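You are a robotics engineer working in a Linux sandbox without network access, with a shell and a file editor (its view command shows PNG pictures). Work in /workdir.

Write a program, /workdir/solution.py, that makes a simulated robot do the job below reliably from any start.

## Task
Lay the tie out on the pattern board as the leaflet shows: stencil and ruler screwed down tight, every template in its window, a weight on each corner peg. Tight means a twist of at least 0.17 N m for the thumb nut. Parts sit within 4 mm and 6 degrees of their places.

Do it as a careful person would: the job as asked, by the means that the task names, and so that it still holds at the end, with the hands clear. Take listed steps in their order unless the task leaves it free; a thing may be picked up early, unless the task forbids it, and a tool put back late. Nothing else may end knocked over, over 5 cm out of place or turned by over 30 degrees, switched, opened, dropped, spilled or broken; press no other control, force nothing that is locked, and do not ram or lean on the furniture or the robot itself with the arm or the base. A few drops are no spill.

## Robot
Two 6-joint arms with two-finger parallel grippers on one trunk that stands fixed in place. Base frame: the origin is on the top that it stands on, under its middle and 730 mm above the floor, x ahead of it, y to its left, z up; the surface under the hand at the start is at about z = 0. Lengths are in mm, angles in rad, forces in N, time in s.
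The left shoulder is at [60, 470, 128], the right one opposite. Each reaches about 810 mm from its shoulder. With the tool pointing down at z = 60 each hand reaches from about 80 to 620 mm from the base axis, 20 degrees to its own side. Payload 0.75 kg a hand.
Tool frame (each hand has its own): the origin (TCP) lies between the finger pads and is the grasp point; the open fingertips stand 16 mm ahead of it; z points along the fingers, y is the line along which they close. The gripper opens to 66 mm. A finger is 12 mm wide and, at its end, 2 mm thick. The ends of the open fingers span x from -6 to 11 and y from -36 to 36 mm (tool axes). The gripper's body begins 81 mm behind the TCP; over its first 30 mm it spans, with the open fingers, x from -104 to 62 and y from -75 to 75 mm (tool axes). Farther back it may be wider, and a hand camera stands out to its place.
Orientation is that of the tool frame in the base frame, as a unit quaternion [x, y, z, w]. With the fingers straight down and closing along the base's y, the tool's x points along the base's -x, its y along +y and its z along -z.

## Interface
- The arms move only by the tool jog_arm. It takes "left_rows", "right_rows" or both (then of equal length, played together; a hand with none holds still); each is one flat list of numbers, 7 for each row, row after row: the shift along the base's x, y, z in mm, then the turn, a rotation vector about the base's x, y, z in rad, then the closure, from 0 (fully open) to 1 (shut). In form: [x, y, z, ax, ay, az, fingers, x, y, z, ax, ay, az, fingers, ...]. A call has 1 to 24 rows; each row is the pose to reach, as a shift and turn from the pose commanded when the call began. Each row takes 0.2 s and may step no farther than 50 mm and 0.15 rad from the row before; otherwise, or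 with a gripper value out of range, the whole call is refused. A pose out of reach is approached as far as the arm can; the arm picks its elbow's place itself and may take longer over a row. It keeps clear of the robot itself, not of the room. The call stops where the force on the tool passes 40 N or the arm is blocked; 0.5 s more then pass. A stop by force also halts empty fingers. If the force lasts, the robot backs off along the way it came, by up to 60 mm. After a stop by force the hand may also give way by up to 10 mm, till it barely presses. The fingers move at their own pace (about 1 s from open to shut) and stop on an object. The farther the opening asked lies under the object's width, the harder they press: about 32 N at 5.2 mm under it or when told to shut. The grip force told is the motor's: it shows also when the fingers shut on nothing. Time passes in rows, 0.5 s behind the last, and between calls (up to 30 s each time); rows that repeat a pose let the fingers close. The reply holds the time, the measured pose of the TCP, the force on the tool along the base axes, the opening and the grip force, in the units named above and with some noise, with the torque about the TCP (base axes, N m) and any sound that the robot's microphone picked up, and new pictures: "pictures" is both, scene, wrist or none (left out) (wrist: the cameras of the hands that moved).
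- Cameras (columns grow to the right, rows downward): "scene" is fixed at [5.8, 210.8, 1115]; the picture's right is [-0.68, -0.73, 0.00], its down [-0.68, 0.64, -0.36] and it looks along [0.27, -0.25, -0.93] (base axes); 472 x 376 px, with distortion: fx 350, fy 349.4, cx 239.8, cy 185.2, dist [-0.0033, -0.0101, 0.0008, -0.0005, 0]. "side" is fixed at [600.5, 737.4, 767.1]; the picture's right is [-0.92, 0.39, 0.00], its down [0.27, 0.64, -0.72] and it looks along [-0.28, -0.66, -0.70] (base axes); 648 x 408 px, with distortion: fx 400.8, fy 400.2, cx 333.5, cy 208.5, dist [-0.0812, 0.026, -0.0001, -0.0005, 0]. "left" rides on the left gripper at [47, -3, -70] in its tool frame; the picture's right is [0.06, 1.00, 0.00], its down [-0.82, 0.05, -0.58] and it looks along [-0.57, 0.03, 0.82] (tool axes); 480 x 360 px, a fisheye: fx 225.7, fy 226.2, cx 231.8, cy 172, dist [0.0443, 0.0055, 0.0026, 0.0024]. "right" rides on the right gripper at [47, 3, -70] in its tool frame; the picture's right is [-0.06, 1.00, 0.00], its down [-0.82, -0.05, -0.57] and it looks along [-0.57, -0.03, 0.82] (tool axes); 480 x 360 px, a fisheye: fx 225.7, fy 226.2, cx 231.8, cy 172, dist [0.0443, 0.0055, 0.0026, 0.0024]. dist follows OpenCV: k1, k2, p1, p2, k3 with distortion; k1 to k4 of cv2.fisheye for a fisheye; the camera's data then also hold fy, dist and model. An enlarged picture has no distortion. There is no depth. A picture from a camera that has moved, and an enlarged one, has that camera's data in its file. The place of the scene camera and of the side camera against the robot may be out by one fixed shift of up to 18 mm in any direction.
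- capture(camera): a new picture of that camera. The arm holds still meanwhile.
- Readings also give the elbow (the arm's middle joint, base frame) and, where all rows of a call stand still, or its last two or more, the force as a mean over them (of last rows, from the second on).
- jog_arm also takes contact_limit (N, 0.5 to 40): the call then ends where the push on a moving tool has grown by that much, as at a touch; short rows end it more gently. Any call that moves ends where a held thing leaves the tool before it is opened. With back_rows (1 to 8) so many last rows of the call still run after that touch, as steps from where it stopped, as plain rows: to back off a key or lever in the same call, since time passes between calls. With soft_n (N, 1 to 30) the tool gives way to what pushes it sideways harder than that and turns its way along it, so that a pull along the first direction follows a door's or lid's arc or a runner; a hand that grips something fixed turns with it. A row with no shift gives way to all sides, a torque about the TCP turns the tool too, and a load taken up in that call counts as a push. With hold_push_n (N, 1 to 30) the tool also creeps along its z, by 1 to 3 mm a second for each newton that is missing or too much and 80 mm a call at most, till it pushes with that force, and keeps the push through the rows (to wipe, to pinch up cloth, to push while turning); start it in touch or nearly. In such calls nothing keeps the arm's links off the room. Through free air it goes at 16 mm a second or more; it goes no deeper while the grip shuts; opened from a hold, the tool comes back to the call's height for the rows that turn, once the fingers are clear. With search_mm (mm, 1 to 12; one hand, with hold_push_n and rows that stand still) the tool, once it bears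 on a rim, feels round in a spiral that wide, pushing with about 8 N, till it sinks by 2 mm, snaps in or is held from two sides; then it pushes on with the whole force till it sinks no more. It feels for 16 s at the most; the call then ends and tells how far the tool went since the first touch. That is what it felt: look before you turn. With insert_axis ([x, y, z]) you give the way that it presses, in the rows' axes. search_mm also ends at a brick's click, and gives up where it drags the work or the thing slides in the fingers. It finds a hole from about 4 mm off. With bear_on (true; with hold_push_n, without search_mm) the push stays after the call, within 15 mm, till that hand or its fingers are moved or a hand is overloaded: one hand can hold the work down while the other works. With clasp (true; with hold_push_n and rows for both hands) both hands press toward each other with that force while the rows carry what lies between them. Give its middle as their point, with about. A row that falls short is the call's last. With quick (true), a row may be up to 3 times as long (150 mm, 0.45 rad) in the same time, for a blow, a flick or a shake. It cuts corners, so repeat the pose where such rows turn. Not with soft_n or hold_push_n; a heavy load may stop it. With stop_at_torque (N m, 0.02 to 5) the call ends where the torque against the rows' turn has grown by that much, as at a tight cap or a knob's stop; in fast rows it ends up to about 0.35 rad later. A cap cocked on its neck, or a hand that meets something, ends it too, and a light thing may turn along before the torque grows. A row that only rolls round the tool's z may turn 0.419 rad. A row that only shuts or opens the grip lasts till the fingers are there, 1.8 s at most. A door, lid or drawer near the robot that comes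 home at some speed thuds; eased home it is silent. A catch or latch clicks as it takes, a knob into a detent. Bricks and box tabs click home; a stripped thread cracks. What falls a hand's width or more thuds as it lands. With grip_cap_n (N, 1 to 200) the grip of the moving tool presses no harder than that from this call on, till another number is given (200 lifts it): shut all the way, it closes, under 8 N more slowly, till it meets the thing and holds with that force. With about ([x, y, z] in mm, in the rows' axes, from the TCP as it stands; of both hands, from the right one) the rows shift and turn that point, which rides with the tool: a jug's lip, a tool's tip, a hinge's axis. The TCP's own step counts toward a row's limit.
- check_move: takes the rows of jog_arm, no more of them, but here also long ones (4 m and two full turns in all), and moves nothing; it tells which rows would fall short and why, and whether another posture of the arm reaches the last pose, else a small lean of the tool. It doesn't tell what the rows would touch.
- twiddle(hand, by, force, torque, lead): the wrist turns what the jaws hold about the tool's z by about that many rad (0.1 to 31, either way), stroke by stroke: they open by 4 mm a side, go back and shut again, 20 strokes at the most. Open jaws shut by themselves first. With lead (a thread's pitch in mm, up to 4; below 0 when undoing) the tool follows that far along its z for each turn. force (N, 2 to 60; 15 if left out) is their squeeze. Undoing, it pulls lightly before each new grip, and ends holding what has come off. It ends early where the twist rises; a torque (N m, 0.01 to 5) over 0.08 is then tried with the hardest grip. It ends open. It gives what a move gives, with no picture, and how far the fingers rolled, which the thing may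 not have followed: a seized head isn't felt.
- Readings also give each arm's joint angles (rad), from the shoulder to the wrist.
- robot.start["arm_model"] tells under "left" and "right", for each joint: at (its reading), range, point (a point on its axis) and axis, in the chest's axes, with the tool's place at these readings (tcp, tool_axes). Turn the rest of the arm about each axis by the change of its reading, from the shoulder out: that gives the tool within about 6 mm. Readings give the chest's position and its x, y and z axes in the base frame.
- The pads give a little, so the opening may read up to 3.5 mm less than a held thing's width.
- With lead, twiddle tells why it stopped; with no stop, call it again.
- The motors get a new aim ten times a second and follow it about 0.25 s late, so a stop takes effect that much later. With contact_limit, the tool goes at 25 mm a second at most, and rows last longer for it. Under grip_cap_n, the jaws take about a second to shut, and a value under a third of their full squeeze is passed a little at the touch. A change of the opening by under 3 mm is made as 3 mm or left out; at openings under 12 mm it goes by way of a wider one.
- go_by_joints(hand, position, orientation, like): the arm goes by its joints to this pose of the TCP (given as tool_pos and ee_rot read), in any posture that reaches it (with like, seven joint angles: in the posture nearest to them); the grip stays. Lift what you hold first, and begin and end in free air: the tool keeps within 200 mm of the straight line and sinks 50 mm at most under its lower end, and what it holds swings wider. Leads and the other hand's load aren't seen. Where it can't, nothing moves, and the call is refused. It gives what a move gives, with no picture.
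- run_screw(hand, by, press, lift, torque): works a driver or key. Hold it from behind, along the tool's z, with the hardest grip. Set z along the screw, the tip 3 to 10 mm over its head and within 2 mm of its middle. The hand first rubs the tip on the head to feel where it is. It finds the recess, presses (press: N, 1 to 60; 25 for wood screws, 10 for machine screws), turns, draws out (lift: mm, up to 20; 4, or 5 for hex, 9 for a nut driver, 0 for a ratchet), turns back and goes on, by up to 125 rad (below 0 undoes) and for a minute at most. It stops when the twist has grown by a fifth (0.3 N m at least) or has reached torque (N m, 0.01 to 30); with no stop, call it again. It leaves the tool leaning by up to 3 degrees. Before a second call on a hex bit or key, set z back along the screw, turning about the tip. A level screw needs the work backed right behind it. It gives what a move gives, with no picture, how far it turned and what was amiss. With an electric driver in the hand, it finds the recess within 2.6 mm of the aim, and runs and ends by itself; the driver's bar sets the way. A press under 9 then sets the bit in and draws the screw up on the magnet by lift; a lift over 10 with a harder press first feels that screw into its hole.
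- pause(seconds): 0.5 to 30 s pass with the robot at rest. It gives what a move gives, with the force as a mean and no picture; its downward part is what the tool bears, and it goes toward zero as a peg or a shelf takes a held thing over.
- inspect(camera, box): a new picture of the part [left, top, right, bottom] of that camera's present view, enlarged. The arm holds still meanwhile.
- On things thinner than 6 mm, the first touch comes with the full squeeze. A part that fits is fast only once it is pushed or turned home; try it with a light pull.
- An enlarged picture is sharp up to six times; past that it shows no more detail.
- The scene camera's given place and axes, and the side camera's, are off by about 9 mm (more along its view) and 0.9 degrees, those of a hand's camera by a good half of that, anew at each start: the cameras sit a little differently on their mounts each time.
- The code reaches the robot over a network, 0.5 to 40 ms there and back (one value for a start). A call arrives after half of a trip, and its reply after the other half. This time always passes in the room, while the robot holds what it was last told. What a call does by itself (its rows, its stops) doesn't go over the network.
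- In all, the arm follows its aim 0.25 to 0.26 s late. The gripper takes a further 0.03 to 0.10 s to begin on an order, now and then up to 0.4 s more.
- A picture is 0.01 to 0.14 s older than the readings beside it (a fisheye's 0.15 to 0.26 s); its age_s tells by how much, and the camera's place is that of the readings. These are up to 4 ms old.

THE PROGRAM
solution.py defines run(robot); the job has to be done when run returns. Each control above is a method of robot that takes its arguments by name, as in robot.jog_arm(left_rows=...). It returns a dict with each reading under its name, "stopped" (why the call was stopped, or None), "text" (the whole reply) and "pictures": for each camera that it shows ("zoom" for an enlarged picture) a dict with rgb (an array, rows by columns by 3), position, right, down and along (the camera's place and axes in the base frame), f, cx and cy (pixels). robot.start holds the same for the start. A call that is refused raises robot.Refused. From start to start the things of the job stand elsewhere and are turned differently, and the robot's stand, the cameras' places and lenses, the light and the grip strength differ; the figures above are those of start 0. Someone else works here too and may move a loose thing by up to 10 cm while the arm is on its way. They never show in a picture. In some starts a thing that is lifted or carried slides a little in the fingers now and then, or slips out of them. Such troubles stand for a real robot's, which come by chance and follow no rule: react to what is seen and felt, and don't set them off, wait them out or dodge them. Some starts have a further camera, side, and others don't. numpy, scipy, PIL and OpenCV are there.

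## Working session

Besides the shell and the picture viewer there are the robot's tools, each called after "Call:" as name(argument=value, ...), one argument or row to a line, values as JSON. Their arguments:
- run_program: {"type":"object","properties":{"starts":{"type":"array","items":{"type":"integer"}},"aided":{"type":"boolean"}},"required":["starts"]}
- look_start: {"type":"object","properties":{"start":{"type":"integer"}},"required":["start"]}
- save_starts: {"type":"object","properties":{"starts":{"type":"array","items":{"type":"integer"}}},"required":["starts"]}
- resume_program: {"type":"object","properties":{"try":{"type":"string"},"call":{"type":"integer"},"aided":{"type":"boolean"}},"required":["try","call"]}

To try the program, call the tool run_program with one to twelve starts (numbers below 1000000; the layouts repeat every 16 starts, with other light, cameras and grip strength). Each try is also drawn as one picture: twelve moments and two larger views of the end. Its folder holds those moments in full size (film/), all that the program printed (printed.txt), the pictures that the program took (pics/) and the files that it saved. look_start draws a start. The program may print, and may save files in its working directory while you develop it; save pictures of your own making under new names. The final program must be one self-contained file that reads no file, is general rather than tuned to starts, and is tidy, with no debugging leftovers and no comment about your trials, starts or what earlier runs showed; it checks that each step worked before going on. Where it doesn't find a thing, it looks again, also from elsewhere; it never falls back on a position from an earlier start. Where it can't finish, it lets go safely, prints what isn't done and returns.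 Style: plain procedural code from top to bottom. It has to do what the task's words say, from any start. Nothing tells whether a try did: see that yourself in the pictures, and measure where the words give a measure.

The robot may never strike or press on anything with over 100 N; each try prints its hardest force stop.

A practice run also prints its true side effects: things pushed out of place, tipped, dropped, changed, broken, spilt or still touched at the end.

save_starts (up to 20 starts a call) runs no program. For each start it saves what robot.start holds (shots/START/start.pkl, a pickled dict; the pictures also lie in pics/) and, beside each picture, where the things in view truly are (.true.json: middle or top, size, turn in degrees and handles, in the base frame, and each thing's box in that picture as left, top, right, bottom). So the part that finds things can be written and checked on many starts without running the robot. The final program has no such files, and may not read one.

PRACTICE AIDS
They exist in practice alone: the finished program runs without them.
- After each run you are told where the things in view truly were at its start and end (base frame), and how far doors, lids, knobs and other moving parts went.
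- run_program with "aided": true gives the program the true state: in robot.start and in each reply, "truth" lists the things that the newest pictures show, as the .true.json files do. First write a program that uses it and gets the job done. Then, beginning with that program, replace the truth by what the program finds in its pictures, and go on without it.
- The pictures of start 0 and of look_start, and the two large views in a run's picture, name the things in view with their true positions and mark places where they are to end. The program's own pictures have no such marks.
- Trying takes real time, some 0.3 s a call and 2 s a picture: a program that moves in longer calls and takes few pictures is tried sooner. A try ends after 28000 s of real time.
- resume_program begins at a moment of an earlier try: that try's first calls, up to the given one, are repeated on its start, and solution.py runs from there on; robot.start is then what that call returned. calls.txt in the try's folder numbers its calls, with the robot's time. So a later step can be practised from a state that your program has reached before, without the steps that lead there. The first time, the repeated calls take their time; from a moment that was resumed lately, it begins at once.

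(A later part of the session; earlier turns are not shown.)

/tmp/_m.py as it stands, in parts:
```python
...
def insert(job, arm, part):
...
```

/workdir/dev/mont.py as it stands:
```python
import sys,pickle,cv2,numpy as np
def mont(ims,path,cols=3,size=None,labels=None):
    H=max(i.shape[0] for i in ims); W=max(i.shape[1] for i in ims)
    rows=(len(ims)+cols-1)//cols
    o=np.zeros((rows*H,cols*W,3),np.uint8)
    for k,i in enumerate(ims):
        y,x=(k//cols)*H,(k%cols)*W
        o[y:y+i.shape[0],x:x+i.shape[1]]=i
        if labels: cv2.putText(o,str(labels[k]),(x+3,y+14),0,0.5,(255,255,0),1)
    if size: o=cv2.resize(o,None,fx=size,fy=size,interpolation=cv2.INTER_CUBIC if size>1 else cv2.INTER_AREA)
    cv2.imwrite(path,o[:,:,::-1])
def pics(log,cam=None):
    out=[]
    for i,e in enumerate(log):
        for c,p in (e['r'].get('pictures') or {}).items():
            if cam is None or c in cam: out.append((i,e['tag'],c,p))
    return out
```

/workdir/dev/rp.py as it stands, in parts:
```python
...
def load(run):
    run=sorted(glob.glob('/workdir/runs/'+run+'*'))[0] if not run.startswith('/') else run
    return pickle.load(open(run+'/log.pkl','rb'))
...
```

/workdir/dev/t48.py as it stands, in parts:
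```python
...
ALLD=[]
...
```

```bash
cd /workdir && cat >> dev/t48.py <<'E'
D=ALLD
for j,cols in ((1,lambda d:[1,d[0][1],d[1][1],d[1][1]*d[0][1]]),(2,lambda d:[1,d[0][1],d[0][2]-1.5,d[1][2],d[1][2]*d[0][1]]),(4,lambda d:[1,d[1][4]])):
    A=np.array([cols(d) for d in D]); B=np.array([d[2][j] for d in D]); x=np.linalg.lstsq(A,B,rcond=None)[0]; print(j,x.round(1),(B-A@x).std().round(1))
print(np.array([(d[3],d[0][1]) for d in D])[:12].round(2))
E
python3 dev/t48.py | tail -16
cat > dev/t49.py <<'E'
import sys,json,glob; sys.path.insert(0,'/workdir/dev')
import numpy as np
for s in range(16):
    t=json.load(open(glob.glob('/workdir/shots/%d/pics/*scene.true.json'%s)[0])); t=t if isinstance(t,list) else t['things']
    print(s,[{k:v for k,v in x.items() if k in ('centre','size','tilt','yaw','foot_top_z')} for x in t if 'nut' in x['name']])
E
python3 dev/t49.py
```

```text
5 ('022_start8', 'right') [-0.2  6.3  0.3  0.2] 3.2
1 [-13.3 -14.3   8.7   9.2] 3.0
2 [-10.4   2.4   2.6   8.5   0.6] 3.4
4 [-0.3  1.3] 3.1
[[262.37  -0.28]
 [264.96  -0.24]
 [299.57  -0.14]
 [314.23  -0.1 ]
 [478.57   0.45]
 [298.33  -0.15]
 [453.3    0.36]
 [453.44   0.36]
 [436.2    0.28]
 [367.77   0.06]
 [321.08  -0.09]
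 [283.17  -0.21]]
0 [{'centre': [106.0, 351.0, 8.0], 'size': [25.0, 25.0, 15.0], 'yaw': -86.0, 'tilt': 0, 'foot_top_z': [0.0, 15.0]}, {'centre': [212.0, 418.0, 17.0], 'size': [25.0, 25.0, 15.0], 'yaw': -103.0, 'tilt': 0, 'foot_top_z': [9.0, 24.0]}]
1 [{'centre': [103.0, 110.0, 8.0], 'size': [25.0, 25.0, 15.0], 'yaw': 139.0, 'tilt': 0, 'foot_top_z': [0.0, 15.0]}, {'centre': [237.0, 376.0, 17.0], 'size': [25.0, 25.0, 15.0], 'yaw': -104.0, 'tilt': 0, 'foot_top_z': [9.0, 24.0]}]
2 [{'centre': [177.0, 364.0, 11.0], 'size': [25.0, 25.0, 15.0], 'yaw': -17.0, 'tilt': 54, 'foot_top_z': [-5.0, 28.0]}, {'centre': [133.0, 351.0, 8.0], 'size': [25.0, 25.0, 15.0], 'yaw': -48.0, 'tilt': 0, 'foot_top_z': [0.0, 15.0]}]
3 [{'centre': [80.0, 249.0, 8.0], 'size': [25.0, 25.0, 15.0], 'yaw': 140.0, 'tilt': 0, 'foot_top_z': [0.0, 15.0]}, {'centre': [125.0, 155.0, 8.0], 'size': [25.0, 25.0, 15.0], 'yaw': -111.0, 'tilt': 0, 'foot_top_z': [0.0, 15.0]}]
4 [{'centre': [81.0, 293.0, 8.0], 'size': [25.0, 25.0, 15.0], 'yaw': 171.0, 'tilt': 0, 'foot_top_z': [0.0, 15.0]}, {'centre': [261.0, 390.0, 17.0], 'size': [25.0, 25.0, 15.0], 'yaw': 60.0, 'tilt': 0, 'foot_top_z': [9.0, 24.0]}]
5 [{'centre': [209.0, 401.0, 17.0], 'size': [25.0, 25.0, 15.0], 'yaw': -91.0, 'tilt': 0, 'foot_top_z': [9.0, 24.0]}, {'centre': [76.0, 256.0, 8.0], 'size': [25.0, 25.0, 15.0], 'yaw': -12.0, 'tilt': 0, 'foot_top_z': [0.0, 15.0]}]
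6 [{'centre': [58.0, 298.0, 8.0], 'size': [25.0, 25.0, 15.0], 'yaw': 59.0, 'tilt': 0, 'foot_top_z': [0.0, 15.0]}, {'centre': [83.0, 167.0, 8.0], 'size': [25.0, 25.0, 15.0], 'yaw': 137.0, 'tilt': 0, 'foot_top_z': [0.0, 15.0]}]
7 [{'centre': [120.0, 219.0, 8.0], 'size': [25.0, 25.0, 15.0], 'yaw': 52.0, 'tilt': 0, 'foot_top_z': [0.0, 15.0]}, {'centre': [170.0, 353.0, 12.0], 'size': [25.0, 25.0, 15.0], 'yaw': 85.0, 'tilt': 90, 'foot_top_z': [-5.0, 30.0]}]
8 [{'centre': [228.0, 419.0, 17.0], 'size': [25.0, 25.0, 15.0], 'yaw': -22.0, 'tilt': 0, 'foot_top_z': [9.0, 24.0]}, {'centre': [140.0, 124.0, 8.0], 'size': [25.0, 25.0, 15.0], 'yaw': 47.0, 'tilt': 0, 'foot_top_z': [0.0, 15.0]}]
9 [{'centre': [147.0, 328.0, 8.0], 'size': [25.0, 25.0, 15.0], 'yaw': 40.0, 'tilt': 0, 'foot_top_z': [0.0, 15.0]}, {'centre': [187.0, 413.0, 17.0], 'size': [25.0, 25.0, 15.0], 'yaw': -58.0, 'tilt': 0, 'foot_top_z': [9.0, 24.0]}]
10 [{'centre': [190.0, 240.0, 17.0], 'size': [25.0, 25.0, 15.0], 'yaw': -63.0, 'tilt': 0, 'foot_top_z': [9.0, 24.0]}, {'centre': [122.0, 196.0, 8.0], 'size': [25.0, 25.0, 15.0], 'yaw': -87.0, 'tilt': 0, 'foot_top_z': [0.0, 15.0]}]
11 [{'centre': [136.0, 263.0, 8.0], 'size': [25.0, 25.0, 15.0], 'yaw': -135.0, 'tilt': 0, 'foot_top_z': [0.0, 15.0]}, {'centre': [85.0, 151.0, 8.0], 'size': [25.0, 25.0, 15.0], 'yaw': 125.0, 'tilt': 0, 'foot_top_z': [0.0, 15.0]}]
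12 [{'centre': [162.0, 304.0, 8.0], 'size': [25.0, 25.0, 15.0], 'yaw': 138.0, 'tilt': 0, 'foot_top_z': [0.0, 15.0]}, {'centre': [55.0, 298.0, 8.0], 'size': [25.0, 25.0, 15.0], 'yaw': 167.0, 'tilt': 0, 'foot_top_z': [0.0, 15.0]}]
13 [{'centre': [236.0, 397.0, 17.0], 'size': [25.0, 25.0, 15.0], 'yaw': -84.0, 'tilt': 0, 'foot_top_z': [9.0, 24.0]}, {'centre': [124.0, 126.0, 8.0], 'size': [25.0, 25.0, 15.0], 'yaw': -57.0, 'tilt': 0, 'foot_top_z': [0.0, 15.0]}]
14 [{'centre': [70.0, 120.0, 8.0], 'size': [25.0, 25.0, 15.0], 'yaw': 63.0, 'tilt': 0, 'foot_top_z': [0.0, 15.0]}, {'centre': [183.0, 424.0, 17.0], 'size': [25.0, 25.0, 15.0], 'yaw': -43.0, 'tilt': 0, 'foot_top_z': [9.0, 24.0]}]
15 [{'centre': [154.0, 220.0, 8.0], 'size': [25.0, 25.0, 15.0], 'yaw': -74.0, 'tilt': 0, 'foot_top_z': [0.0, 15.0]}, {'centre': [202.0, 355.0, 17.0], 'size': [25.0, 25.0, 15.0], 'yaw': 157.0, 'tilt': 0, 'foot_top_z': [9.0, 24.0]}]
```

```bash
cd /workdir && cat dev/dv.py | head -80; cat dev/t32.py; python3 - <<'E'
import pickle,numpy as np
s=pickle.load(open('/workdir/shots/0/start.pkl','rb')); print(s['arm_model']['left']['range'],s['arm_model']['left']['at'])
E
```

```text
import sys,pickle,time; sys.path.insert(0,'/workdir/dev')
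from mont import *
np.set_printoptions(suppress=True,precision=2,linewidth=170)
def tool_pose(st,h):
    from scipy.spatial.transform import Rotation
    T=np.eye(4); T[:3,:3]=Rotation.from_quat(st[h+'_ee_rot']).as_matrix(); T[:3,3]=st[h+'_tool_pos']; return T
def show(M,view,items,s=1):
    im=cv2.resize(view['rgb'],None,fx=s,fy=s,interpolation=cv2.INTER_CUBIC) if s!=1 else view['rgb'].copy()
    for k,(shape,T) in enumerate(items):
        ln=M.outline(view,shape,T)
        for u,r in zip(ln['pixel'],ln['rim']|ln['printed']):
            x,y=((u+.5)*s-.5).round().astype(int); im[y:y+2,x:x+2]=[(255,0,0),(0,255,255),(255,255,0),(0,0,255)][k%4] if r else (255,0,255)
    return im
from rp import *
M=build('p1_vision','p2_arm','p3_find')
from numpy.linalg import inv
KIND={'tie stencil':['stencil'],'guide ruler':['ruler'],'knot template':['red'],'upper blade template':['blue'],'middle blade template':['yellow'],'lower blade template':['purple'],'tip template':['orange'],'collar template':['teal','pink'],'pattern weight':['weight'],'thumb nut':['nut'],'pattern board':['board']}
def view_of(L,v): return dict(M.prepared(pic(L[v[0]]),v[6],[M.placed(M.finger_shape(v[5]),inv(v[4]))]),eye=M.frame((0,0,3))@v[3])
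def centre(kind,P):
    c=np.vstack([c for c,f in M.BODIES[kind]]); lo,hi=c.min(0),c.max(0)
    if kind in('stencil',): hi[2]=24
    lo[2]=0
    return M.carried(P,(lo+hi)/2)
if __name__=='__main__':
  for s in map(int,sys.argv[2:]):
    L=load('012_start%d'%s); V,B=pickle.load(open('/workdir/runs/012_start%d/views.pkl'%s,'rb')); T=L[0]['r']['truth']
    def nearest(kind,p):
        t=min([t for t in T if kind in KIND[t['name']]],key=lambda t:np.linalg.norm(np.array(t['centre'])-p)); return t
    if sys.argv[1]=='look':
      for v in V:
        if v[1]!='lookout': continue
        w=view_of(L,v); out=[]; t0=time.time()
        for kind in M.BODIES:
            if kind=='board': continue
            for p in M.patches(w,kind,np.r_[w['eye'][:2,3]+[60,0],14],330):
                d=np.linalg.norm((np.array(nearest(kind,p)['centre'])-p)[:2]); out.append('%s:%d'%(kind,d)+(str(p[:2].astype(int)) if d>25 else ''))
        print(s,v[2],w['eye'][:2,3].round(),' '.join(out),'%.1fs'%(time.time()-t0))
    else:
      ims=[];lab=[]
      for v in V:
        if v[1]=='lookout': continue
        w=view_of(L,v)
        if (w.get('model')=='fisheye')!=(sys.argv[1]=='fish'): continue
        ray=w['eye'][:3,:3]@M.sight(w,[[240,100 if sys.argv[1]=='fish' else 240]])[0]; mid=w['eye'][:3,3]+ray*(14-w['eye'][2,3])/ray[2]
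        best=None;t0=time.time()
        for kind in KIND[v[1]]:
            ps=M.patches(w,kind,mid,M.RADIUS_OF[kind]+60)
            if ps and (best is None or np.linalg.norm(ps[0]-mid)<np.linalg.norm(best[1]-mid)): best=(kind,ps[0])
        if best is None: print(s,v[1],'no patch'); ims.append(w['rgb']); lab.append('none'); continue
        kind,p=best; f=M.recognise(w,kind,p); c=centre(kind,f['pose']); t=nearest(kind,c)
        print(s,kind,'%.2f %d %.2f'%(f['share'],f['count'],f['merit']),(c-t['centre']).round(1),'yaw %.1f tilt %.1f/%d'%(np.degrees(M.wrapped(M.yaw_of(f['pose'])-np.radians(t['yaw']+90))),np.degrees(M.tilt_of(f['pose'])),t['tilt']),'%.1fs'%(time.time()-t0))
        ims.append(show(M,w,[(M.SHAPES[kind],inv(w['eye'])@f['pose'])])); lab.append(kind)
      mont(ims,'/workdir/v/r%d.png'%s,5,0.75,lab)
[[-3.05433, 3.05433], [-1.81514, 1.22173], [0.0, 0.0], [0.03491, 3.10669], [-3.05433, 3.05433], [-1.8326, 2.19911], [-3.05433, 3.05433]] [1.113, 0.68242, 0.0, 0.56025, 0.00157, 1.92073, 1.10497]
```

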